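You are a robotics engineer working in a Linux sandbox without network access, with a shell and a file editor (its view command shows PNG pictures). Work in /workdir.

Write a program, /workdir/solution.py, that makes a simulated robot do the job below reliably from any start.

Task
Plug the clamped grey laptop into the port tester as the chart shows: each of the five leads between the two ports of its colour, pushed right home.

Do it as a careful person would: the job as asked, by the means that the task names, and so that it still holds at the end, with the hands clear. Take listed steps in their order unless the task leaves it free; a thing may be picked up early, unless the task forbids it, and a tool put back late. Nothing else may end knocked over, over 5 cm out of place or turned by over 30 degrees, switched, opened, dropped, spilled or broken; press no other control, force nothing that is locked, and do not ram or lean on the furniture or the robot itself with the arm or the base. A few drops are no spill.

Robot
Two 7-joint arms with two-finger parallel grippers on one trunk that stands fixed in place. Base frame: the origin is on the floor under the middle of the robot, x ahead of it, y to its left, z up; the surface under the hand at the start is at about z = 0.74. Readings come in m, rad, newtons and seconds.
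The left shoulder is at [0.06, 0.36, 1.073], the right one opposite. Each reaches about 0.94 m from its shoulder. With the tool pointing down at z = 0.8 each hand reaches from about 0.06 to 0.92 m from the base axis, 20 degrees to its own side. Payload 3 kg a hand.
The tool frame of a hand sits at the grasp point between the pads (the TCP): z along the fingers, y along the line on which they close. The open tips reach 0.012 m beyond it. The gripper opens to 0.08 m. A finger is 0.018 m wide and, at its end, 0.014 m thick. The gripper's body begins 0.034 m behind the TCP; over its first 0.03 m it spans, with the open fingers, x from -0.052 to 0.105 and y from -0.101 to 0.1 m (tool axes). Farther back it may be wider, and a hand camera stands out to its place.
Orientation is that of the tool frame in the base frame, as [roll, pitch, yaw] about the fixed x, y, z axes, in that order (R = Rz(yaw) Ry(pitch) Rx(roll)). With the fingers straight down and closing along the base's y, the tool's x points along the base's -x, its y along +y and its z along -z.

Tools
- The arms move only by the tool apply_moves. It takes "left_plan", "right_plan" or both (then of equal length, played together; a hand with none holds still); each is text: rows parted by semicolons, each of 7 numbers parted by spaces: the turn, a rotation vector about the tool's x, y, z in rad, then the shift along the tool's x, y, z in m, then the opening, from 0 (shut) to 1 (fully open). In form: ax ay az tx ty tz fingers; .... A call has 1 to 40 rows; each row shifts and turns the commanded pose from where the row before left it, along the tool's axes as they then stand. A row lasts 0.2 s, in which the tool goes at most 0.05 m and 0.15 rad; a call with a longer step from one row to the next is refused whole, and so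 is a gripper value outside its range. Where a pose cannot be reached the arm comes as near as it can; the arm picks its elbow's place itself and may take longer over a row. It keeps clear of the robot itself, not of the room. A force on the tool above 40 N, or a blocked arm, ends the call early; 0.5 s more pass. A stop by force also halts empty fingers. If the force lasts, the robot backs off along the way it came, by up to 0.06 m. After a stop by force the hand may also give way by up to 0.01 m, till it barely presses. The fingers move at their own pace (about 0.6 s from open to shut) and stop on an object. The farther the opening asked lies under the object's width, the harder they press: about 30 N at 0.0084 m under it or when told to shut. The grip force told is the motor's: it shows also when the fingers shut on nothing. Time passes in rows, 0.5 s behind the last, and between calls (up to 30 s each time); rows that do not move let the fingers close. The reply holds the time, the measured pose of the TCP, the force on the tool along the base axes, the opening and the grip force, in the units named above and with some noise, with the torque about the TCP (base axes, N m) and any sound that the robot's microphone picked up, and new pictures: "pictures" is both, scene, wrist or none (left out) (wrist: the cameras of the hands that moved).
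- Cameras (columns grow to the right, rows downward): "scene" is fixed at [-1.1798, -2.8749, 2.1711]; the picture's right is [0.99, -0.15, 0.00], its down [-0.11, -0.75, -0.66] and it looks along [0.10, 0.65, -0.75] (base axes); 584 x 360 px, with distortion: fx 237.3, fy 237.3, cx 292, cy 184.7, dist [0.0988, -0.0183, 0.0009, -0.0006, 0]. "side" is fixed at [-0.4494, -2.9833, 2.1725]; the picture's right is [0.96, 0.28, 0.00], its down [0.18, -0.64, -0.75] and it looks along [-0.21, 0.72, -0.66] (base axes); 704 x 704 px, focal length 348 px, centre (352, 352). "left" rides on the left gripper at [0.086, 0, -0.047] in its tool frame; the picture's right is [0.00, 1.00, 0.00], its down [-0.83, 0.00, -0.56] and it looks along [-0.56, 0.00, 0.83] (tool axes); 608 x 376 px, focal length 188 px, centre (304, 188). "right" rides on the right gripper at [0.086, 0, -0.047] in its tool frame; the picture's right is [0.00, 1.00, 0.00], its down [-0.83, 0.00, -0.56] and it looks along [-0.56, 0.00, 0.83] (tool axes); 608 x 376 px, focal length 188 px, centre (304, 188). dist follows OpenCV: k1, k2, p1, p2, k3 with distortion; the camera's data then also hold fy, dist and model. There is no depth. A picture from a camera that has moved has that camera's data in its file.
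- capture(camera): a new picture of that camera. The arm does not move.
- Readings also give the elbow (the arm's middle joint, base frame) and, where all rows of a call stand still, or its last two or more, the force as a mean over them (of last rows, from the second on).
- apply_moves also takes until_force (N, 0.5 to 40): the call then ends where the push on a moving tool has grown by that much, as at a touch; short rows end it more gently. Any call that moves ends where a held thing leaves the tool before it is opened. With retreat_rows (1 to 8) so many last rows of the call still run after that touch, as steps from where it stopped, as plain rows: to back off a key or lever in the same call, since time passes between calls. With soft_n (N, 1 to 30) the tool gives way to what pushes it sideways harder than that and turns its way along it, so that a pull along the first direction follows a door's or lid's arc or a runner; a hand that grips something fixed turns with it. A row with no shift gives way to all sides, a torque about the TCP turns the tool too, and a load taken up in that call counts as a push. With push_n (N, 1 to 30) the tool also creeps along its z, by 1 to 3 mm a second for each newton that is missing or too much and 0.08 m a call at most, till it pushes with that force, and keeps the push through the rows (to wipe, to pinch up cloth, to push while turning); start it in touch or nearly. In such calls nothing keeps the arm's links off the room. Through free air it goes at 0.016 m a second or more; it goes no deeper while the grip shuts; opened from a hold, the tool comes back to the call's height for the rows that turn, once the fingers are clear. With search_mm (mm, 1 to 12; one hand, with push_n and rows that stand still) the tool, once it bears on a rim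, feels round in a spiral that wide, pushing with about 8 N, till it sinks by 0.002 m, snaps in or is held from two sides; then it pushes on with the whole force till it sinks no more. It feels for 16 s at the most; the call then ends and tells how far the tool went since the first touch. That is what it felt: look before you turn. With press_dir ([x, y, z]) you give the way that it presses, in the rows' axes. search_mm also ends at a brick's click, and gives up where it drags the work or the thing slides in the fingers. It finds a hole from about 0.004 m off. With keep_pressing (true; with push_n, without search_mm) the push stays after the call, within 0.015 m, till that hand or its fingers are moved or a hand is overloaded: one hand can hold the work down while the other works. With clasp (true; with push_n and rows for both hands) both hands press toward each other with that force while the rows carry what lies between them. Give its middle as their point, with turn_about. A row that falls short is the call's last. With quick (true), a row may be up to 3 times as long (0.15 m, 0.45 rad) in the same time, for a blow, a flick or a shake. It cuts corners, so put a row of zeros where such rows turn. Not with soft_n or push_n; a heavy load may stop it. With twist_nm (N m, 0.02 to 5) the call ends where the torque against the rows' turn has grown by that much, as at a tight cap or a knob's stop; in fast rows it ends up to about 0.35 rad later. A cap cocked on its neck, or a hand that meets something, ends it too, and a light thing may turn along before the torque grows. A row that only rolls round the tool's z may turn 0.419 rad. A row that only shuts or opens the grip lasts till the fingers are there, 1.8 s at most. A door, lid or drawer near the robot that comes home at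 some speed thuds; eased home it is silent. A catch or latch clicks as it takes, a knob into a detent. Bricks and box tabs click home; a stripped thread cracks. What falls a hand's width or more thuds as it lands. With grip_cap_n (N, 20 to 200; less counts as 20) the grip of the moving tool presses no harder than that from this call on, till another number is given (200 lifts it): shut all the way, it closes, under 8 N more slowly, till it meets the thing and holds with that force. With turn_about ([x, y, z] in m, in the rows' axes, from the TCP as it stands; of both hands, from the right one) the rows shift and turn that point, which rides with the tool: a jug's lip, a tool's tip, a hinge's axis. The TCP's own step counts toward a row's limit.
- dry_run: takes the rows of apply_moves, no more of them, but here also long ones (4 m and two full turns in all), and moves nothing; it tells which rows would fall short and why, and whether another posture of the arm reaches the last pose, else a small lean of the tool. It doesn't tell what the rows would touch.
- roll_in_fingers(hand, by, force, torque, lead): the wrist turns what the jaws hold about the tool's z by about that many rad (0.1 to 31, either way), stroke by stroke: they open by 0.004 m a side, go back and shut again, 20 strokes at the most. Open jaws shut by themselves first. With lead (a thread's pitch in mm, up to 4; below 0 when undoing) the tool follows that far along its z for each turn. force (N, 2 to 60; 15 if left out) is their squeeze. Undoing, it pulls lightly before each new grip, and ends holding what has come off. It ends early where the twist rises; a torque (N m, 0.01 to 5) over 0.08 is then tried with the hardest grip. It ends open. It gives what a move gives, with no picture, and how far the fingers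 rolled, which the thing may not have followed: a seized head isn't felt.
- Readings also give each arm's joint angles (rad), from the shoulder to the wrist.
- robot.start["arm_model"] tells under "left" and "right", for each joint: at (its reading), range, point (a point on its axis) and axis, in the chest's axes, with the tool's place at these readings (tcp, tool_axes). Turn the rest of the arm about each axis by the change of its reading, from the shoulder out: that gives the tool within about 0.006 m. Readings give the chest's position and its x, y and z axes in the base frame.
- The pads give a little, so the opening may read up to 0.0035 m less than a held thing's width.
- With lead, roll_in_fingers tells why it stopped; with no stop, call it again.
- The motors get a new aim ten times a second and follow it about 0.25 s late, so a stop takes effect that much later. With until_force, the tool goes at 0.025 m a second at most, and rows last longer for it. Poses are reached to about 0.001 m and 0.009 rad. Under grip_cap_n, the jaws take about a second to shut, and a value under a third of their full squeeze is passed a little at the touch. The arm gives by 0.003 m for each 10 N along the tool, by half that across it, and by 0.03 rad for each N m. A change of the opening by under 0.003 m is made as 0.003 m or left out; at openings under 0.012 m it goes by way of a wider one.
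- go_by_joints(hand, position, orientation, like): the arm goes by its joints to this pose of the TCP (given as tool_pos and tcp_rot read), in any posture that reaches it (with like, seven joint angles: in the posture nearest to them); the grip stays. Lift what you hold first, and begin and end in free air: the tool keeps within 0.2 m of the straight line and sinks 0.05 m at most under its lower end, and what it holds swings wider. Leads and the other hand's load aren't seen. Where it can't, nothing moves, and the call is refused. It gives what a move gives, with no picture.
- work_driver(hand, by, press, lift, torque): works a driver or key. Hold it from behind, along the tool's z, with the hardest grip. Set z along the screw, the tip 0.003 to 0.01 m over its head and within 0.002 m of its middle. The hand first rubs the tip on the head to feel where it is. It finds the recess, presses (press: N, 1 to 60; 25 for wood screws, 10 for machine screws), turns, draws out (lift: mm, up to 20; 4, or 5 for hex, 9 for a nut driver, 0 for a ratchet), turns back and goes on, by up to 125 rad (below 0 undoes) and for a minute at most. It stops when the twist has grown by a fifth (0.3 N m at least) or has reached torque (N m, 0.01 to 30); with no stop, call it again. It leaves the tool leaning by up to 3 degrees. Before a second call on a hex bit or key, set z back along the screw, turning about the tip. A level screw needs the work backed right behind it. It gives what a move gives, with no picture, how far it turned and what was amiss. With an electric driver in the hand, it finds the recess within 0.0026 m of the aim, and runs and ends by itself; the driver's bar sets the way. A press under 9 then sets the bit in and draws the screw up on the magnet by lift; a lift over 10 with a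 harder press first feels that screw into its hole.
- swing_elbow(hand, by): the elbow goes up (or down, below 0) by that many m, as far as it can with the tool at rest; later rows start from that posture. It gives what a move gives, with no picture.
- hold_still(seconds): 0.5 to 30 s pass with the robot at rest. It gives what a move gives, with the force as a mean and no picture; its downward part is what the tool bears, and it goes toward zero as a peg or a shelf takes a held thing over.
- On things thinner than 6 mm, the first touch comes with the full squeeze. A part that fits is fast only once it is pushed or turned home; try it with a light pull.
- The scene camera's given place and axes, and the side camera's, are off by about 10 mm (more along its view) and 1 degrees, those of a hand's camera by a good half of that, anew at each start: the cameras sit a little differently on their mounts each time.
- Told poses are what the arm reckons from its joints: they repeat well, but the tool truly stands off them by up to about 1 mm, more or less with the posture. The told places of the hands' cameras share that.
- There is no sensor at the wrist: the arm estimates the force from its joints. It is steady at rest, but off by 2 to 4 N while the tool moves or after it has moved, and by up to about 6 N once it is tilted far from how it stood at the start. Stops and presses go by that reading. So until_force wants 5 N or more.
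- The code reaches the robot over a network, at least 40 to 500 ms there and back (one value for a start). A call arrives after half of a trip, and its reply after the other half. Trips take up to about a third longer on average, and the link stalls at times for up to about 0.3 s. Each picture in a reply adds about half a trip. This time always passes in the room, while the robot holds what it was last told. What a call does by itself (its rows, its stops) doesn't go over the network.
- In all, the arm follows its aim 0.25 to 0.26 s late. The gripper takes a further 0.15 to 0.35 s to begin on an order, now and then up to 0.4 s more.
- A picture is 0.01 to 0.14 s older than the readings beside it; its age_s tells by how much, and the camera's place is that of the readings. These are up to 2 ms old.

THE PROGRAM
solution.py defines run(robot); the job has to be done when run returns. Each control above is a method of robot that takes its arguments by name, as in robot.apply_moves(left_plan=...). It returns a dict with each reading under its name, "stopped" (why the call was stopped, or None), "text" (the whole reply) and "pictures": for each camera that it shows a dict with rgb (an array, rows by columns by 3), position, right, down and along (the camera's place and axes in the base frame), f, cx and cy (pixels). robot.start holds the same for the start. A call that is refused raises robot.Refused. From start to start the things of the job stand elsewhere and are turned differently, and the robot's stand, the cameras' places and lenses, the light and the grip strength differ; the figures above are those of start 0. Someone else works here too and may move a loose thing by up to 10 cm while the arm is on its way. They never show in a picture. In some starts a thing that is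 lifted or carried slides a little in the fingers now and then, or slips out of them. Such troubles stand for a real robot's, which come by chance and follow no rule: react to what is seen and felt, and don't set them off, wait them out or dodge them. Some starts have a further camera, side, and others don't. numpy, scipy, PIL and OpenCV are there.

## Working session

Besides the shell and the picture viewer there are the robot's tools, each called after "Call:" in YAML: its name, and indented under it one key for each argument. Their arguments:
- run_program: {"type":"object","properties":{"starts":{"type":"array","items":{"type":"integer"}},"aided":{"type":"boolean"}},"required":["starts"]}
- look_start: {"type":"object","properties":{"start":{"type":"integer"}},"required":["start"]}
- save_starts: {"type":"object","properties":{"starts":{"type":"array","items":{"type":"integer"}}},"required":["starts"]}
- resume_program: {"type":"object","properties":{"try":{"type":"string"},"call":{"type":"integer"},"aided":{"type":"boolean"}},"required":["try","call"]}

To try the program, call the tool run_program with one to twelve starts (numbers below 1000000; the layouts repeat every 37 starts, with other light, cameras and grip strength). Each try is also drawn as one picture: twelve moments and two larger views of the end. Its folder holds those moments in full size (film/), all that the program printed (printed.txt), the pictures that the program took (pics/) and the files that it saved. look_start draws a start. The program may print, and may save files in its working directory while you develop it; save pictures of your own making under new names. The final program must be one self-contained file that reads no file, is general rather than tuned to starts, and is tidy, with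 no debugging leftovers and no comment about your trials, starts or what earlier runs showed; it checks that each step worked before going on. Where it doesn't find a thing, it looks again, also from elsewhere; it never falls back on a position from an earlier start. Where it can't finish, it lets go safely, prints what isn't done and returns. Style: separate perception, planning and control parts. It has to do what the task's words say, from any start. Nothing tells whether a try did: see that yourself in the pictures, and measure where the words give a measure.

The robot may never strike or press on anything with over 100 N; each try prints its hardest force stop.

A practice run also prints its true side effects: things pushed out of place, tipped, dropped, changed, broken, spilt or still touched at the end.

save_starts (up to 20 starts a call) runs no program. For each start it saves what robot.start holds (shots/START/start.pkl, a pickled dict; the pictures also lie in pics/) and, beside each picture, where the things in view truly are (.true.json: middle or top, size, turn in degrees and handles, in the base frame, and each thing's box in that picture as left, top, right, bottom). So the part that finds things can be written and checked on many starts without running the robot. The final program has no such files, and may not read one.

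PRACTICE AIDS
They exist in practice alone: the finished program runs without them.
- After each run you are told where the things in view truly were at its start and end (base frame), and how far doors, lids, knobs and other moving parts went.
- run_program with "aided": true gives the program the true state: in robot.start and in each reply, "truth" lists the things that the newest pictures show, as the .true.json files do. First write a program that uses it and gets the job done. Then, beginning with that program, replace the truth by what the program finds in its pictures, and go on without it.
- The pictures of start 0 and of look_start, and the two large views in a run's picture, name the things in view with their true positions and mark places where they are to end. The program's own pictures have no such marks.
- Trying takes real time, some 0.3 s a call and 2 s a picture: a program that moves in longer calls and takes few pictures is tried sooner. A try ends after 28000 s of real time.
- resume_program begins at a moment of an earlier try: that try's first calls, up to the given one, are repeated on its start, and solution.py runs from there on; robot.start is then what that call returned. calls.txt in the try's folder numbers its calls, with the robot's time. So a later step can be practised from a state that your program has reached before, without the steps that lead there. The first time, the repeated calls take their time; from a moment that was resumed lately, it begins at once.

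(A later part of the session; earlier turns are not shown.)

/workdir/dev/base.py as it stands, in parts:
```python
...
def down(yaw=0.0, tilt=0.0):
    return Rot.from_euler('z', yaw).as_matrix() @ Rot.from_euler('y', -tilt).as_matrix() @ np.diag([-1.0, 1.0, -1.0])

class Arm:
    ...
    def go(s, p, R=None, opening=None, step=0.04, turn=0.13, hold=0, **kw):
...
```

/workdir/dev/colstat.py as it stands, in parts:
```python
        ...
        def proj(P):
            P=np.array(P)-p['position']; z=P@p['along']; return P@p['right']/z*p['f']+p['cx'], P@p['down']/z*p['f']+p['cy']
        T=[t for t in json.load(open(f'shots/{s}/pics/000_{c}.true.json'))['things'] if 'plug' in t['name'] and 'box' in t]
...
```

View /workdir/view/a.png

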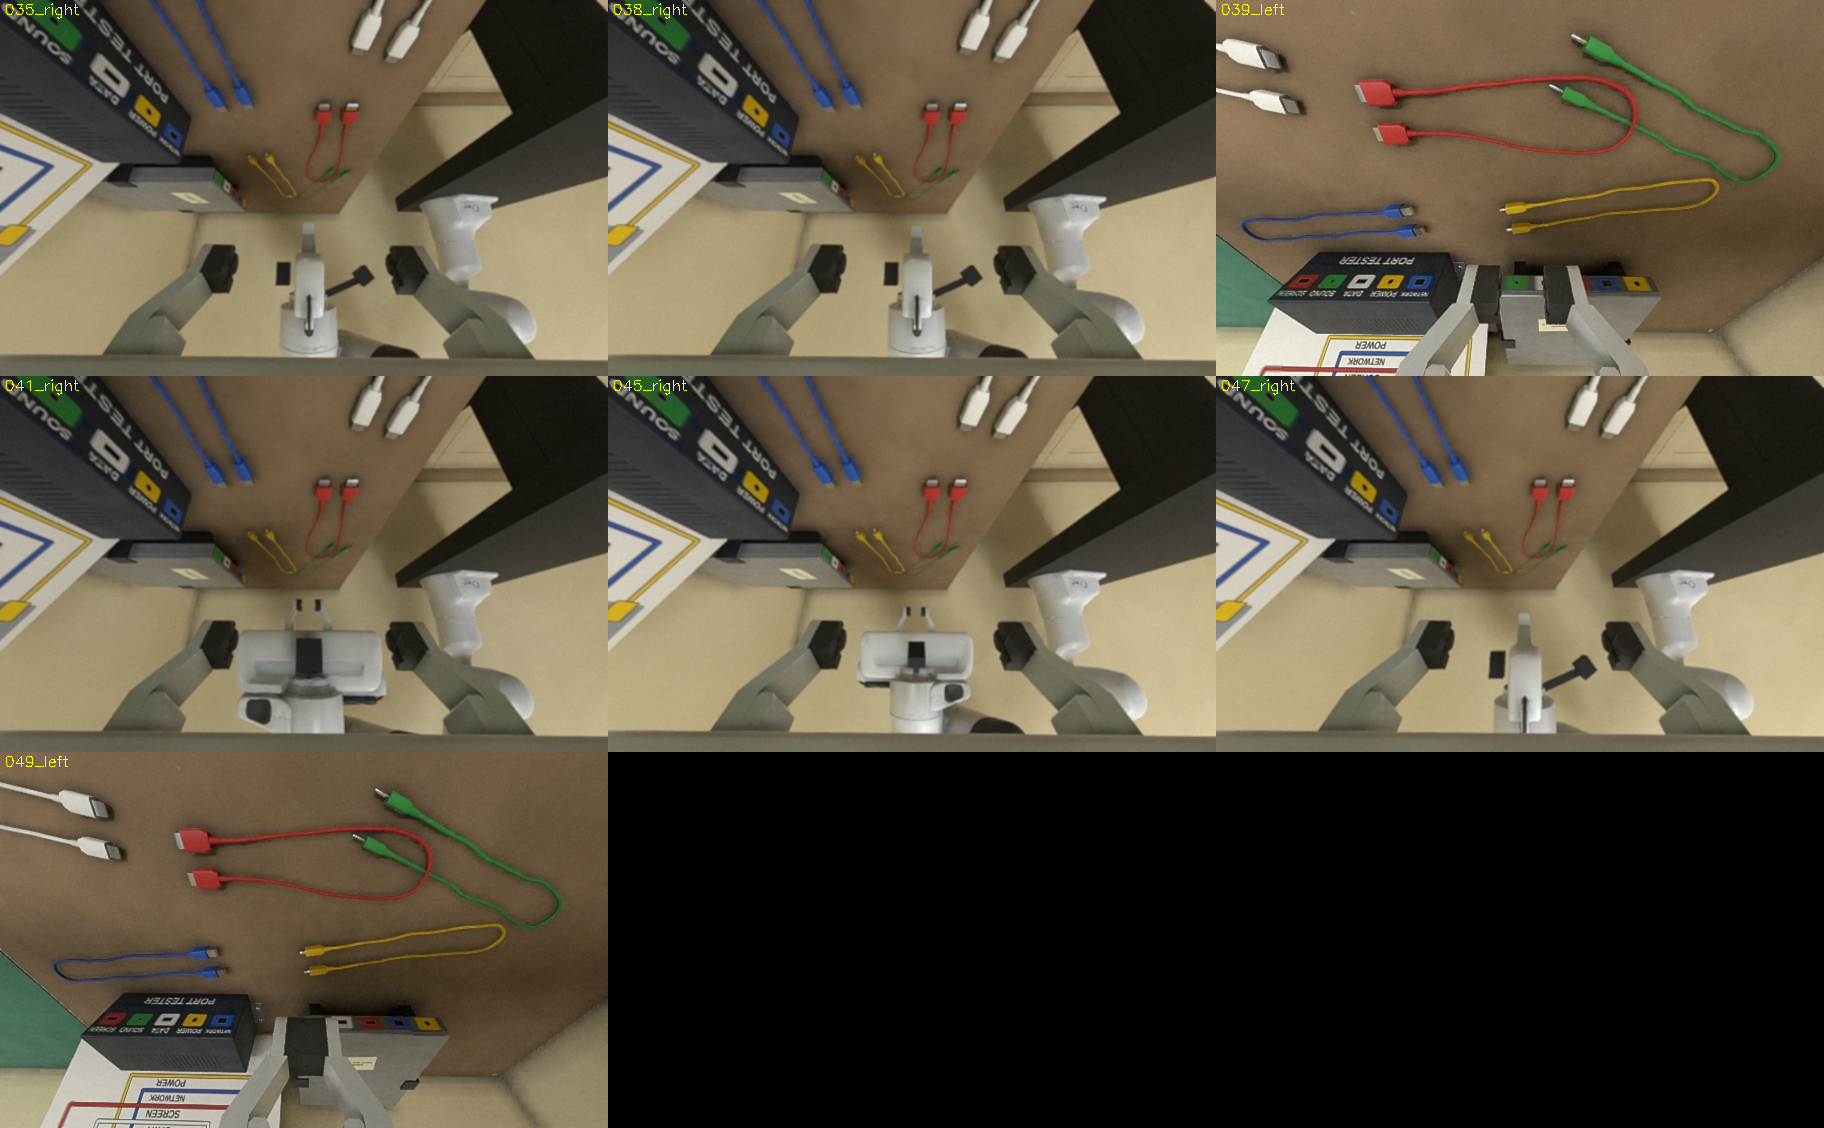

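```bash
cd /workdir; cat > dev/ba0.py <<'E'
import pickle, numpy as np, cv2
from scipy.spatial.transform import Rotation as Rot
from scipy.optimize import least_squares
np.set_printoptions(precision=4,suppress=True,linewidth=200)
S=pickle.load(open('runs/005_start0/shots.pkl','rb'))[:12]
P0=np.array([[0.728,y,0.795] for y in list(-0.258+0.042*np.arange(5))+list(0.043+0.042*np.arange(5))])
names='red green white yellow blue green white red blue yellow'.split()
hole={'red':(15,6),'green':(4.5,4.5),'white':(13,6),'yellow':(6.5,6.5),'blue':(12.5,9)}
def cam(p,m):
    A=np.stack([p['right'],p['down'],p['along']],1); return p['position']+A@m[:3], A@Rot.from_rotvec(m[3:6]).as_matrix()
def proj(p,m,X):
    o,A=cam(p,m); q=(X-o)@A; n=q[...,:2]/q[...,2:]
    if len(m)>6: n=n*(1+m[6]+m[7]*(n**2).sum(-1,keepdims=True))
    return n*p['f']+[p['cx']-.5,p['cy']-.5]
def patch(p,m,c,w=30,h=24,r=0.25):
    a,b=np.meshgrid(np.arange(-w,w+.01,r),np.arange(-h,h+.01,r))
    X=c+np.stack([a*0,-a,-b],-1)/1000; uv=proj(p,m,X).astype('f4')
    return cv2.remap(p['rgb'],uv[...,0],uv[...,1],cv2.INTER_CUBIC),X
def templ(n):
    a,b=np.meshgrid(np.arange(-13,13.01,.25),np.arange(-8,8.01,.25)); w,h=hole[n]
    t=(a*a+b*b>w*w/4) if n in('green','yellow') else (abs(a)>w/2)|(abs(b)>h/2)
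    return cv2.GaussianBlur(t.astype('f4'),(0,0),2.5)
W={'red':(1,-.5,0),'green':(-.5,1,0),'blue':(-.5,0,1),'yellow':(.5,.5,-.5),'white':(.3,.3,.3)}
M={'left':np.zeros(8),'right':np.zeros(8)}; P={'left':P0.copy(),'right':P0.copy()}
for it in range(3):
  for side in M:
    obs=[]
    for k,(sd,p,_,_) in enumerate(S):
        if sd!=side: continue
        for i in range(10):
            uv=proj(p,M[sd],P[sd][i])
            if not(20<uv[0]<588 and 20<uv[1]<356) or np.linalg.norm(P[sd][i]-p['position'])>0.26: continue
            im,X=patch(p,M[sd],P[sd][i],*((30,24) if it==0 else (17,12))); T=templ(names[i])
            r=cv2.matchTemplate((im@np.array(W[names[i]])).astype('f4'),T,cv2.TM_CCOEFF_NORMED); _,s,_,(x,y)=cv2.minMaxLoc(r)
            if s>0.85: obs.append((k,i,proj(p,M[sd],X[y+T.shape[0]//2,x+T.shape[1]//2])))
    for nm in ([6] if it<2 else [8,7,6]):
        def res(v):
            m=np.zeros(8); m[:nm]=v[:nm]; Q=v[nm:].reshape(10,3)
            return np.concatenate([proj(S[k][1],m,Q[i])-uv for k,i,uv in obs]+[(Q-P0).ravel()*5, m[:3]*20])
        r=least_squares(res,np.r_[M[side][:nm],P[side].ravel()],loss='soft_l1',f_scale=0.5,x_scale=0.01)
        print(side,len(obs),r.x[:nm],'rms',np.sqrt(np.mean(r.fun[:2*len(obs)]**2)))
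    M[side][:6]=r.x[:6]; P[side]=r.x[6:].reshape(10,3)
    if it==2:
        print(P[side]); e=r.fun[:2*len(obs)].reshape(-1,2)
        for k in sorted(set(o[0] for o in obs)):
            sel=[j for j,o in enumerate(obs) if o[0]==k]; print(k,len(sel),e[sel].mean(0),e[sel].std(0))
pickle.dump((M,P),open('dev/cal0.pkl','wb'))
a=patch(S[4][1],M['left'],P['left'][7],125,60,0.18)[0]; b=patch(S[10][1],M['right'],P['right'][2],125,60,0.18)[0]
for im in (a,b):
    for x in range(-120,121,10): cv2.line(im,(int((x+125)/.18),0),(int((x+125)/.18),12),(255,255,0))
    for y in range(-60,61,10): cv2.line(im,(0,int((y+60)/.18)),(12,int((y+60)/.18)),(255,255,0))
cv2.imwrite('view/a.png',np.vstack([a,b])[:,:,::-1])
E
python3 dev/ba0.py
```

```text
left 28 [ 0.0006 -0.0025  0.0095  0.0068 -0.0168 -0.0015] rms 0.10598293043220394
right 27 [-0.0036  0.0039 -0.0026  0.0046 -0.0042 -0.0053] rms 0.09968342605179616
left 28 [ 0.0003 -0.0023  0.0096  0.0069 -0.0151 -0.0012] rms 0.10170947000368546
right 27 [-0.0043  0.0035 -0.0027  0.0049 -0.0016 -0.0053] rms 0.13472151193258944
left 28 [ 0.0005 -0.0027  0.0099  0.0065 -0.0168 -0.0021 -0.0022 -0.0007] rms 0.08818189526146764
left 28 [ 0.0005 -0.0027  0.0099  0.0065 -0.0167 -0.0021 -0.0024] rms 0.08817285827963152
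left 28 [ 0.0005 -0.0028  0.0096  0.006  -0.0165 -0.0021] rms 0.088978001417391
[[ 0.728  -0.258   0.795 ]
 [ 0.728  -0.216   0.795 ]
 [ 0.728  -0.174   0.795 ]
 [ 0.7238 -0.1365  0.7919]
 [ 0.7243 -0.0952  0.7915]
 [ 0.7264  0.0421  0.7908]
 [ 0.7266  0.0842  0.7906]
 [ 0.7268  0.1263  0.7905]
 [ 0.7269  0.1684  0.7904]
 [ 0.7275  0.2105  0.7902]]
0 5 [ 0.0652 -0.0075] [0.0279 0.0179]
1 5 [0.0266 0.0431] [0.0497 0.0487]
2 5 [0.0234 0.0122] [0.0757 0.075 ]
3 3 [-0.2827  0.0009] [0.0624 0.0195]
4 5 [0.0438 0.0154] [0.0137 0.0438]
5 5 [-0.0086 -0.0673] [0.0346 0.0569]
right 27 [-0.0041  0.0038 -0.0014  0.0049 -0.0019 -0.0054 -0.0054 -0.0071] rms 0.11393479446720886
right 27 [-0.004   0.0038 -0.0016  0.0049 -0.0022 -0.0055 -0.0056] rms 0.11455471464036766
right 27 [-0.004   0.0035 -0.0026  0.0038 -0.0024 -0.0054] rms 0.11553582593330541
[[ 0.727  -0.2632  0.7912]
 [ 0.7266 -0.2211  0.7913]
 [ 0.7263 -0.1789  0.7913]
 [ 0.7262 -0.1369  0.7914]
 [ 0.726  -0.0949  0.7914]
 [ 0.7265  0.0434  0.7911]
 [ 0.7262  0.0857  0.7912]
 [ 0.728   0.127   0.795 ]
 [ 0.728   0.169   0.795 ]
 [ 0.728   0.211   0.795 ]]
6 5 [-0.0296  0.0049] [0.0511 0.0904]
7 5 [ 0.0684 -0.0431] [0.0913 0.0805]
8 5 [ 0.0569 -0.1015] [0.1015 0.1211]
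9 3 [0.0798 0.123 ] [0.0618 0.1113]
10 5 [-0.1252  0.1005] [0.0969 0.1061]
11 4 [-0.0142 -0.0442] [0.0188 0.0444]
```

View /workdir/view/a.png

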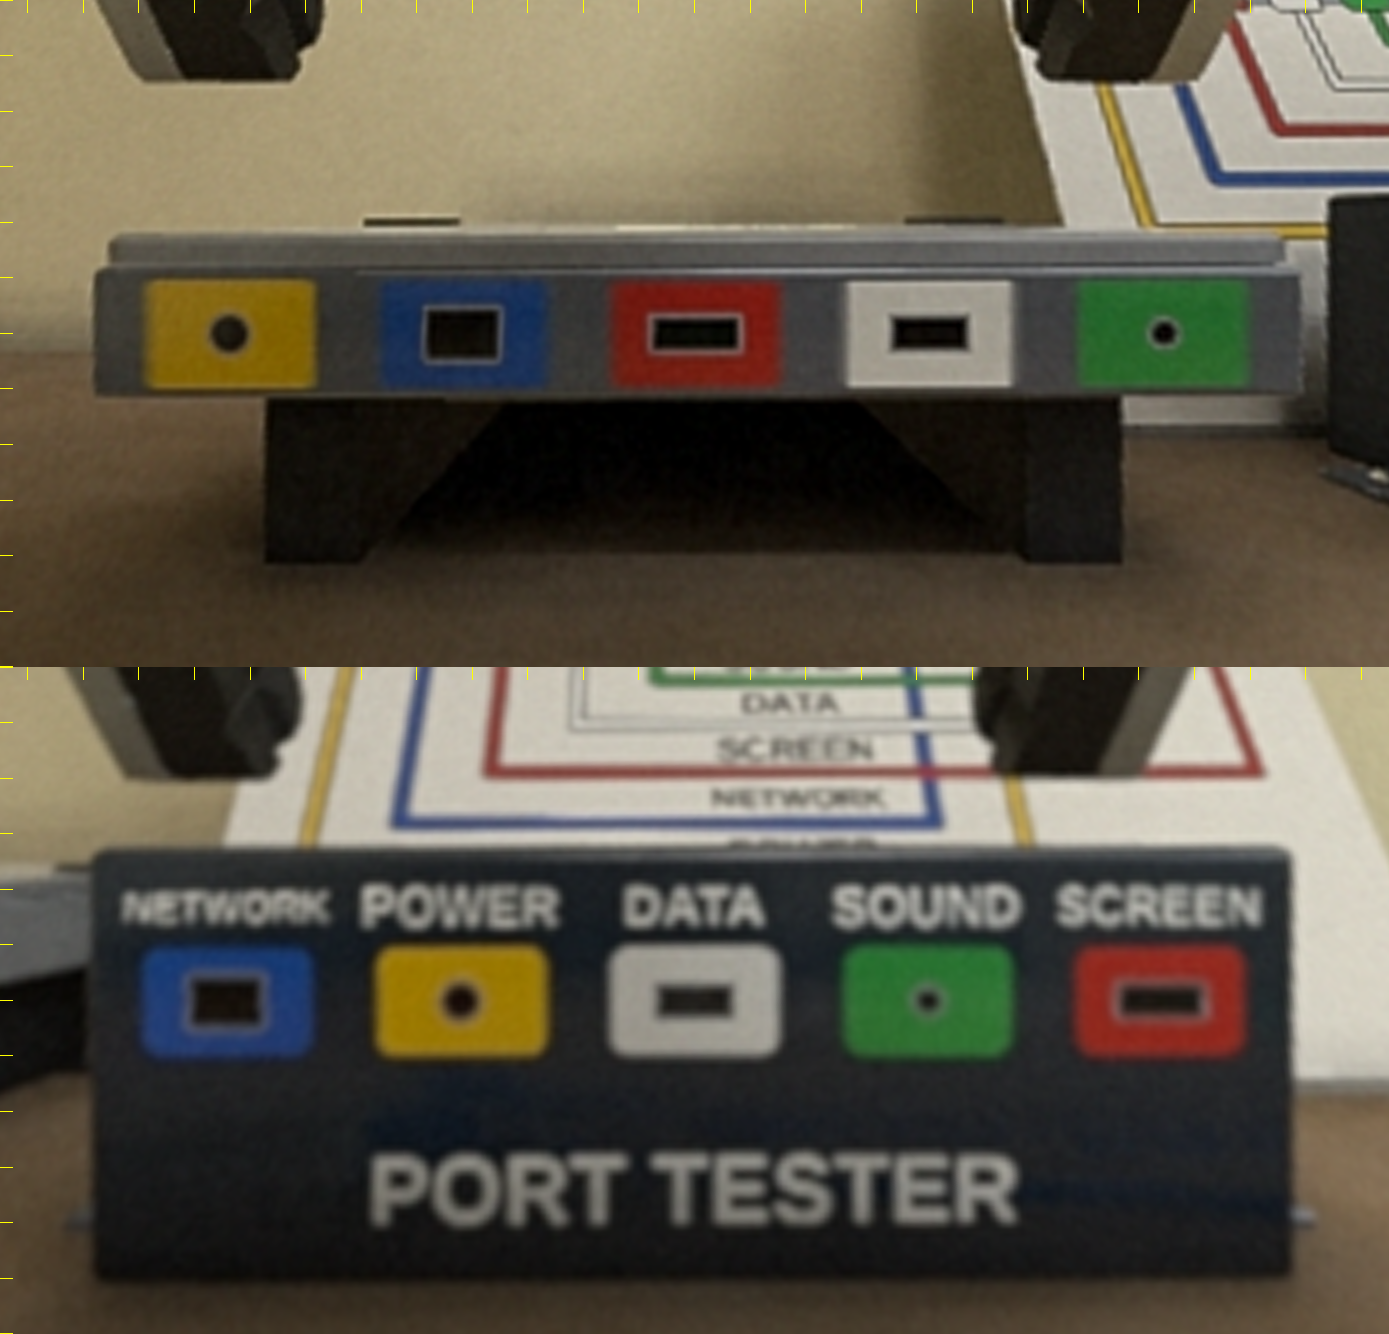

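```bash
cd /workdir; cat dev/base.py > solution.py; cat >> solution.py <<'E'

def run(robot):
    L, R = Arm(robot,'left'), Arm(robot,'right')
    shots=[]
    def snap(a,tag):
        r=robot.capture(camera=a.side); shots.append((tag,a.side,r['pictures'][a.side],L.last,R.last,r.get('truth')))
    R.go([0.45,-0.45,1.1],down(0,0))
    for n,(x,y,h) in dict(yellow=(0.628,0.042,-80),blue=(0.633,-0.12,97),red=(0.529,-0.08,-90),white=(0.498,-0.19,78),green=(0.46,0.111,247)).items():
        # camera straight above, then from the side
        L.go([x+0.086,y,0.84] if x<0.6 else [x+0.07,y,0.85],down(0,0),hold=1); snap(L,n+'top')
        if x<0.6: 
            L.go([x+0.086,y,0.785],down(0,0),hold=1); snap(L,n+'top2')
        L.go([x+0.02,y,0.79],down(0,0.45),hold=1); snap(L,n+'side')
        L.go([x+0.02,y,0.85],down(0,0.0))
    L.go([0.5,0.3,0.95],down(0,0))
    R.go([0.55,-0.10,0.92],down(0,0),opening=0.02,hold=3)
    L.go([0.50,0.25,0.95],down(-np.pi/2,0))
    L.go([0.55,0.09,0.93],down(-np.pi/2,0.9),hold=1); snap(L,'hand_side')
    R.go([0.55,-0.05,0.92],down(0,0),opening=0.02,hold=1); snap(L,'hand_side2')
    R.go([0.55,-0.10,0.92],down(0,0))
    R.go([0.55,-0.07,0.92],down(np.pi/2,0),hold=1); snap(L,'hand_back')
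    R.go([0.55,-0.01,0.92],down(np.pi/2,0),hold=1); snap(L,'hand_back2')
    pickle.dump(shots,open('shots.pkl','wb'))
E
```

```text
(no output)
```

Call:
run_program:
  starts: [0]
  aided: true

```text
start 0: the program ran to its end; ended at 68 s after 44 calls; force stops 0; side effects: none; picture: runs/006_start0/film.png
truly, at the start (base frame, m): yellow power lead middle [0.622, 0.183, 0.743]; yellow power plug middle [0.666, 0.049, 0.745], turned -170.0 degrees; yellow power plug middle [0.628, 0.042, 0.745], turned -170.0 degrees; blue network lead middle [0.669, -0.258, 0.743]; blue network plug middle [0.671, -0.115, 0.747], turned 7.0 degrees; blue network plug middle [0.633, -0.12, 0.747], turned 7.0 degrees; red screen lead middle [0.514, 0.058, 0.743]; red screen plug middle [0.529, -0.08, 0.745], turned -180.0 degrees; red screen plug middle [0.491, -0.08, 0.745], turned -180.0 degrees; white data lead middle [0.449, -0.322, 0.743]; white data plug middle [0.498, -0.19, 0.745], turned -12.0 degrees; white data plug middle [0.461, -0.182, 0.745], turned -12.0 degrees; green sound lead middle [0.533, 0.234, 0.742]; green sound plug middle [0.495, 0.096, 0.745], turned 157.0 degrees; green sound plug middle [0.46, 0.111, 0.745], turned 157.0 degrees
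truly, at the end (base frame, m): yellow power lead middle [0.622, 0.183, 0.743]; yellow power plug middle [0.666, 0.049, 0.745], turned -170.0 degrees; yellow power plug middle [0.628, 0.042, 0.745], turned -170.0 degrees; blue network lead middle [0.669, -0.258, 0.743]; blue network plug middle [0.671, -0.115, 0.747], turned 7.0 degrees; blue network plug middle [0.633, -0.12, 0.747], turned 7.0 degrees; red screen lead middle [0.514, 0.058, 0.743]; red screen plug middle [0.529, -0.08, 0.745], turned -180.0 degrees; red screen plug middle [0.491, -0.08, 0.745], turned -180.0 degrees; white data lead middle [0.449, -0.322, 0.743]; white data plug middle [0.498, -0.19, 0.745], turned -12.0 degrees; white data plug middle [0.461, -0.182, 0.745], turned -12.0 degrees; green sound lead middle [0.533, 0.234, 0.742]; green sound plug middle [0.495, 0.096, 0.745], turned 157.0 degrees; green sound plug middle [0.46, 0.111, 0.745], turned 157.0 degrees
t [ 0.0016 -0.002   0.0036] F [-0.1 -0.5 -1.2] w 0.08 None
left t 4.7 err [-0.7  0.1  0.8] rot [ 0.0004 -0.002  -0.0006] F [-1.3  0.   0. ] w 0.08 None
left t 7.2 err [-0.4 -0.2  0.5] rot [ 0.0005  0.001  -0.0033] F [0.2 2.8 0. ] w 0.08 None
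left t 9.5 err [-0.8  0.1  0.1] rot [ 0.0006  0.005  -0.0026] F [-1.2 -0.5 -1.3] w 0.08 None
left t 11.8 err [-0.3  0.1  0.3] rot [ 0.0006  0.003  -0.0016] F [-1.1 -0.7 -0.5] w 0.08 None
left t 14.4 err [ 0.  -0.1  0.5] rot [ 0.0032 -0.002   0.0032] F [-1.4 -0.3 -1.5] w 0.08 None
left t 16.8 err [-0.6  0.5  0.3] rot [-0.0006  0.     -0.0016] F [-2.7 -1.8 -2.6] w 0.08 None
left t 18.4 err [-0.7  0.4  0.6] rot [-0.0016 -0.004  -0.0016] F [-0.8  0.3 -0.4] w 0.08 None
left t 20.6 err [-0.8 -0.1  0.2] rot [ 0.0006 -0.002  -0.0016] F [ 0.5  1.2 -0.3] w 0.08 None
left t 23.3 err [-0.2  0.1  0.8] rot [0.0005 0.003  0.0038] F [-0.4 -0.1  0.1] w 0.08 None
left t 25.6 err [-0.1  0.4  0. ] rot [-0.0016  0.002  -0.0036] F [-1.2  0.6 -2. ] w 0.08 None
left t 27.3 err [-0.7  0.   0.5] rot [-0.0016  0.002  -0.0016] F [-2.1  0.  -0.1] w 0.08 None
left t 29.5 err [-0.3 -0.3  0.4] rot [-0.0016  0.     -0.0016] F [-3.4  0.2  1.7] w 0.08 None
left t 32.0 err [-1.1 -0.2  0.8] rot [0.0014 0.     0.0023] F [0.2 1.1 2.9] w 0.08 None
left t 34.3 err [-0.8  0.2 -0.1] rot [ 0.0036  0.003  -0.0036] F [ 1.  -1.5  0.5] w 0.08 None
left t 37.0 err [-0.6  0.1  1.1] rot [-0.0004  0.     -0.0016] F [-1.9  0.5 -0.6] w 0.08 None
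left t 39.1 err [-0.7  0.1  1. ] rot [-0.0004  0.     -0.0016] F [-1.7  0.   2.2] w 0.08 None
left t 41.6 err [-0.4 -0.3  0.9] rot [-0.005  -0.002   0.0012] F [-0.7  1.5  0.4] w 0.08 None
left t 44.0 err [-0.7  0.3  0.7] rot [ 0.0006 -0.     -0.0016] F [ 0.2 -0.4  0.7] w 0.08 None
left t 46.8 err [-0.4 -0.9  1.1] rot [0.0016 0.     0.0006] F [-1.1 -0.6 -1.3] w 0.08 None
right t 50.6 err [ 0.5 -0.3 -0.1] rot [-0.0016  0.     -0.0004] F [ 1.1 -1.   0.2] w 0.0195 None
left t 54.9 err [-0.6  0.3  0.7] rot [-0.002   0.0016 -0.0018] F [-0.4 -1.6  1. ] w 0.08 None
left t 57.4 err [-1.2 -0.2  0.7] rot [-0.001   0.0035  0.0008] F [-4.2  3.4 -0.1] w 0.08 None
right t 59.6 err [-0.2 -0.5  0.1] rot [-0.0016 -0.      0.0006] F [-0.1 -0.4  0. ] w 0.0195 None
right t 61.6 err [-0.2 -0.7  0.1] rot [ 0.0016 -0.     -0.0006] F [-1.1  0.3  0.3] w 0.0195 None
right t 65.4 err [ 0.  -1.1  0.1] rot [-0.     -0.0016 -0.0002] F [-0.1 -0.2  1.1] w 0.0195 None
right t 67.5 err [ 0.2 -0.3  0. ] rot [ 0.      0.0006 -0.0022] F [ 0.5 -0.7  0.1] w 0.0195 None
```

```bash
cd /workdir; cat > dev/geom.py <<'E'
import pickle, numpy as np, cv2
from scipy.spatial.transform import Rotation as Rot
M,P=pickle.load(open('dev/cal0.pkl','rb'))
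S={s[0]:s for s in pickle.load(open('runs/006_start0/shots.pkl','rb'))}
def proj(p,m,X):
    A=np.stack([p['right'],p['down'],p['along']],1); o=p['position']+A@m[:3]; A=A@Rot.from_rotvec(m[3:6]).as_matrix()
    q=(X-o)@A; return q[...,:2]/q[...,2:]*p['f']+[p['cx']-.5,p['cy']-.5]
def patch(tag,c,e1,e2,w,h,r,g):
    p=S[tag][2]; a,b=np.meshgrid(np.arange(-w,w,r),np.arange(-h,h,r))
    uv=proj(p,M['left'],np.array(c)+(a[...,None]*e1+b[...,None]*e2)/1000).astype('f4')
    im=cv2.remap(p['rgb'],uv[...,0],uv[...,1],cv2.INTER_CUBIC); im=np.clip(im*1.3,0,255).astype('u1')
    for x in np.arange(-w,w,g):
        for y in np.arange(-h,h,g): cv2.circle(im,(int((x+w)/r),int((y+h)/r)),2 if x==0 or y==0 else 1,(0,255,255),-1)
    return im
rows=[]
for n,(x,y,h,H) in dict(yellow=(0.628,0.042,-80,11),blue=(0.633,-0.12,97,14),red=(0.529,-0.08,-90,11),white=(0.498,-0.19,78,10),green=(0.46,0.111,247,10)).items():
    e1=np.array([np.cos(np.radians(h)),np.sin(np.radians(h)),0]); e2=-np.cross([0,0,1],e1)
    t=n+'top2' if n+'top2' in S else n+'top'
    rows.append(np.hstack([patch(t,[x,y,0.74+H/2000],e1,e2,35,15,0.1,5),patch(n+'side',[x,y,0.74+H/2000],e1,np.array([0,0,-1.]),35,15,0.1,5)]))
cv2.imwrite('view/a.png',np.vstack(rows)[:,:,::-1])
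ims=[]
for t in ['hand_side','hand_side2','hand_back','hand_back2']:
    c=np.array(S[t][4]['right_tool_pos'])+[0,0,0.05]
    ims.append(patch(t,c,np.array([-1.,0,0]),np.array([0,0,-1.]),120,80,0.35,10))
cv2.imwrite('view/b.png',np.vstack([np.hstack(ims[:2]),np.hstack(ims[2:])])[:,:,::-1])
E
python3 dev/geom.py
```

```text
(no output)
```

View /workdir/view/a.png

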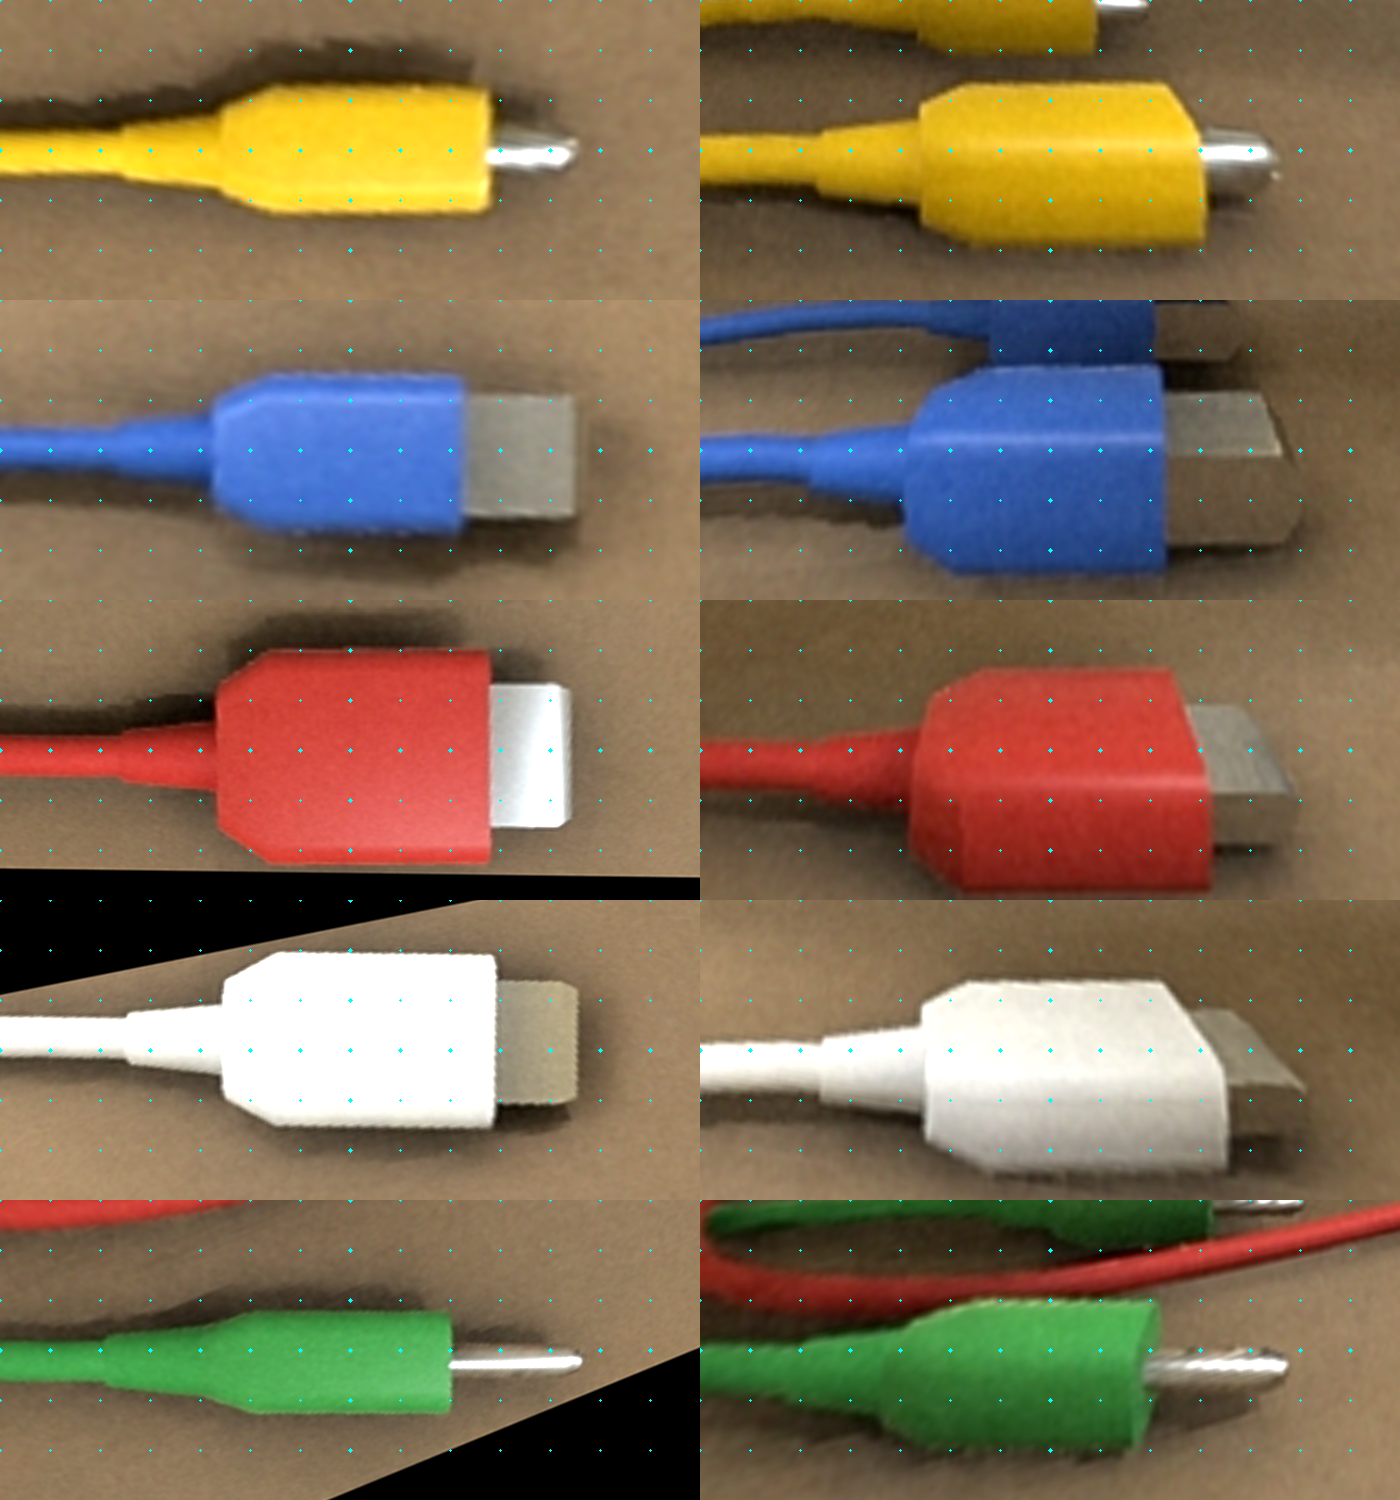

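View /workdir/view/b.png

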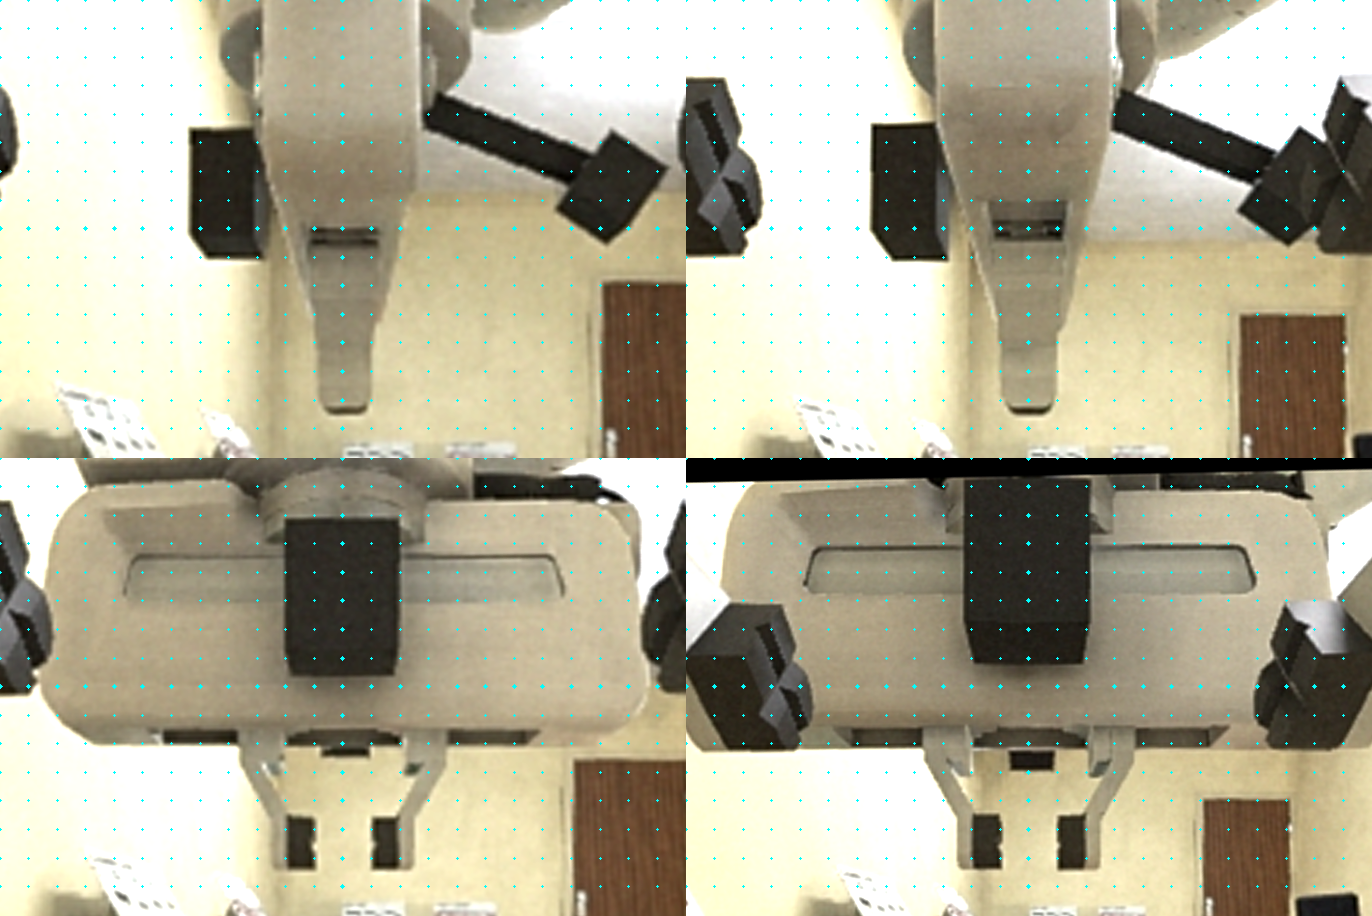

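```bash
cd /workdir; cat dev/base.py > solution.py; cat >> solution.py <<'E'

def run(robot):
    L, R = Arm(robot,'left'), Arm(robot,'right')
    def snap(a): return robot.capture(camera=a.side)
    h=np.radians(78); c=np.array([0.498,-0.190,0.753])
    R.go(c+[0,0,0.06],down(h),opening=0.03,hold=2)
    R.go(c,step=0.02,hold=1)
    R.go(c,opening=0,hold=4); print(R.last['right_grip_force']); snap(R)
    R.go(c+[0,0,0.05],step=0.02); snap(R)
    port=np.array([0.7263,-0.1789,0.7913])
    pre=port+[-0.0225-0.006,0,0.008]
    R.go(pre+[-0.04,0,0.01],down(0),step=0.025)
    R.go(pre,hold=2); snap(R)
    L.go([0.62,0.1,0.9],down(-np.pi/2+0.4,0.0))
    L.go([0.665,-0.01,0.83],down(-np.pi/2+0.9,0.3),hold=1); snap(L)
    for dy,dz in [(0,0),(1,0),(-1,0),(2,0),(-2,0),(3,0),(-3,0),(0,1),(0,-1),(0,2),(0,-2),(0,3),(0,-3)]:
        o=np.array([0,dy,dz])/1000
        R.go(pre+o,hold=1)
        r=R.go(pre+o+[0.018,0,0],step=0.002,until_force=6)
        print('OFFSET',dy,dz,'nose depth',round((R.pos[0]+0.0225-port[0])*1000,1),'yz',np.round((R.pos-pre)[1:]*1000,1),[k for k in r if 'sound' in k])
        if (dy,dz)==(0,0): print(r['text'])
        R.go([pre[0],R.p[1],R.p[2]],step=0.004)
    R.go(pre,hold=1); snap(R)
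    for k in range(4,24):
        r=R.go(pre+[k*0.001,0,0],hold=3)
        print('STEP',k-6,'depth',round((R.pos[0]+0.0225-port[0])*1000,1),r['right_mean force'],r['right_torque'],[(k,r[k]) for k in r if 'sound' in k or 'hear' in k])
        if r['right_mean force'][0]<-30: break
    print(r['text'])
    snap(R); snap(L)
    R.go([R.pos[0]-0.0003,R.p[1],R.p[2]],hold=1)
    R.go(R.p,opening=0.024,hold=4)
    R.go(R.p+[0,0,0.04]); snap(R); snap(L)
    R.go([0.5,-0.2,0.95]); snap(R)
E
```

```text
(no output)
```

Call:
run_program:
  starts: [0]
  aided: true

```text
start 0: the program ran to its end; ended at 130 s after 82 calls; force stops 0; side effects: none; picture: runs/007_start0/film.png
truly, at the start (base frame, m): yellow power lead middle [0.622, 0.183, 0.743]; yellow power plug middle [0.666, 0.049, 0.745], turned -170.0 degrees; yellow power plug middle [0.628, 0.042, 0.745], turned -170.0 degrees; blue network lead middle [0.669, -0.258, 0.743]; blue network plug middle [0.671, -0.115, 0.747], turned 7.0 degrees; blue network plug middle [0.633, -0.12, 0.747], turned 7.0 degrees; red screen lead middle [0.514, 0.058, 0.743]; red screen plug middle [0.529, -0.08, 0.745], turned -180.0 degrees; red screen plug middle [0.491, -0.08, 0.745], turned -180.0 degrees; white data lead middle [0.449, -0.322, 0.743]; white data plug middle [0.498, -0.19, 0.745], turned -12.0 degrees; white data plug middle [0.461, -0.182, 0.745], turned -12.0 degrees; green sound lead middle [0.533, 0.234, 0.742]; green sound plug middle [0.495, 0.096, 0.745], turned 157.0 degrees; green sound plug middle [0.46, 0.111, 0.745], turned 157.0 degrees
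truly, at the end (base frame, m): yellow power lead middle [0.622, 0.183, 0.743]; yellow power plug middle [0.666, 0.049, 0.745], turned -170.0 degrees; yellow power plug middle [0.628, 0.042, 0.745], turned -170.0 degrees; blue network lead middle [0.669, -0.258, 0.743]; blue network plug middle [0.671, -0.115, 0.747], turned 7.0 degrees; blue network plug middle [0.633, -0.12, 0.747], turned 7.0 degrees; red screen lead middle [0.514, 0.058, 0.743]; red screen plug middle [0.529, -0.08, 0.745], turned -180.0 degrees; red screen plug middle [0.491, -0.08, 0.745], turned -180.0 degrees; white data lead middle [0.553, -0.276, 0.753]; white data plug middle [0.713, -0.18, 0.791], turned -90.0 degrees; white data plug middle [0.46, -0.181, 0.745], turned -18.0 degrees; green sound lead middle [0.533, 0.234, 0.742]; green sound plug middle [0.495, 0.096, 0.745], turned 157.0 degrees; green sound plug middle [0.46, 0.111, 0.745], turned 157.0 degrees; port test chart middle [0.947, -0.225, 0.873], turned -90.0 degrees
.3 -0.7] rot [0.   0.01 0.  ] F [-19.3  -0.5   4.9] w 0.0162 None
STEP 10 depth 4.6 [-19.46, -0.52, 4.96] [-0.15, -0.06, -0.08] []
right t 108.7 err [-6.4 -0.3 -0.7] rot [0.   0.01 0.  ] F [-21.3  -0.7   5.3] w 0.0162 None
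STEP 11 depth 4.6 [-21.29, -0.74, 5.43] [-0.16, -0.06, -0.09] []
right t 110.4 err [-7.3 -0.3 -0.7] rot [0.    0.012 0.   ] F [-24.4  -1.1   6.2] w 0.0162 None
STEP 12 depth 4.7 [-24.53, -1.01, 6.31] [-0.16, -0.04, -0.09] []
right t 112.1 err [-5.5 -0.1 -0.7] rot [0.    0.012 0.   ] F [-18.6  -2.    4.6] w 0.0162 None
STEP 13 depth 7.5 [-21.9, -1.38, 5.67] [0.07, 0.14, -0.14] []
right t 113.8 err [-6.5 -0.1 -0.7] rot [0.    0.012 0.   ] F [-21.3  -2.6   5.5] w 0.0162 None
STEP 14 depth 7.5 [-21.3, -2.29, 5.47] [0.07, 0.11, -0.19] []
right t 115.5 err [-7.4 -0.1 -0.6] rot [-0.001  0.014  0.   ] F [-23.8  -2.5   6.1] w 0.0162 None
STEP 15 depth 7.6 [-24.1, -2.41, 6.32] [0.11, 0.13, -0.15] []
right t 117.2 err [-8.  -0.3 -0.7] rot [-0.001  0.014  0.   ] F [-24.9  -2.1   6.5] w 0.0162 None
STEP 16 depth 8.0 [-26.02, -2.31, 6.86] [0.01, 0.12, -0.18] [('heard', 'snap')]
right t 119.0 err [-8.2 -0.3 -0.5] rot [-0.001  0.019 -0.002] F [-26.5  -3.8   7.4] w 0.0162 None
STEP 17 depth 8.8 [-26.26, -3.0, 7.33] [0.01, 0.21, -0.2] []
t: 119.0
left_tool_pos: [0.6646, -0.0102, 0.8305]
left_tcp_rot: [-3.14, 0.3, 2.473]
left_ft_force: [-1.2, 1.1, 0.1]
left_mean force: [-1.23, 1.08, 0.02]
left_torque: [-0.15, 0.16, 0.1]
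left_grip_width: 0.08
left_grip_force: 0.0
left_joint angles: [0.412, 0.714, 0.138, 1.787, -0.113, 0.353, -0.065]
left_elbow: [0.3019, 0.2419, 1.258]
right_tool_pos: [0.7126, -0.1792, 0.7988]
right_tcp_rot: [-3.14, -0.019, 3.138]
right_ft_force: [-26.5, -3.8, 7.4]
right_mean force: [-26.26, -3.0, 7.33]
right_torque: [0.01, 0.21, -0.2]
right_grip_width: 0.0162
right_grip_force: 29.8
right_joint angles: [0.335, 0.771, -0.073, 1.655, 0.082, 0.737, 0.223]
right_elbow: [0.3261, -0.2739, 1.2421]
right joints allow a turn about the tool's z of: [2.269, -4.363]
chest position: [-0.0007, 0.0002, 1.073]
chest axes: [[1.0, 0.0, 0.0008], [0.0, 1.0, 0.0001], [-0.0008, -0.0001, 1.0]]
right t 121.5 err [ 0.3 -0.4 -0.5] rot [0.     0.007  0.0022] F [ 3.2  1.1 -1.8] w 0.0162 None
right t 123.6 err [-0.8  0.1 -0.5] rot [-0.001 -0.002  0.001] F [1.  0.7 1. ] w 0.0242 None
right t 124.9 err [-0.9  0.2 -0.8] rot [-0.001  0.     0.001] F [-0.1 -0.2 -0.7] w 0.0242 None
right t 128.7 err [-0.5 -0.9 -0.7] rot [-0.001 -0.004  0.001] F [ 0.4 -0.7 -0.8] w 0.0242 None
```

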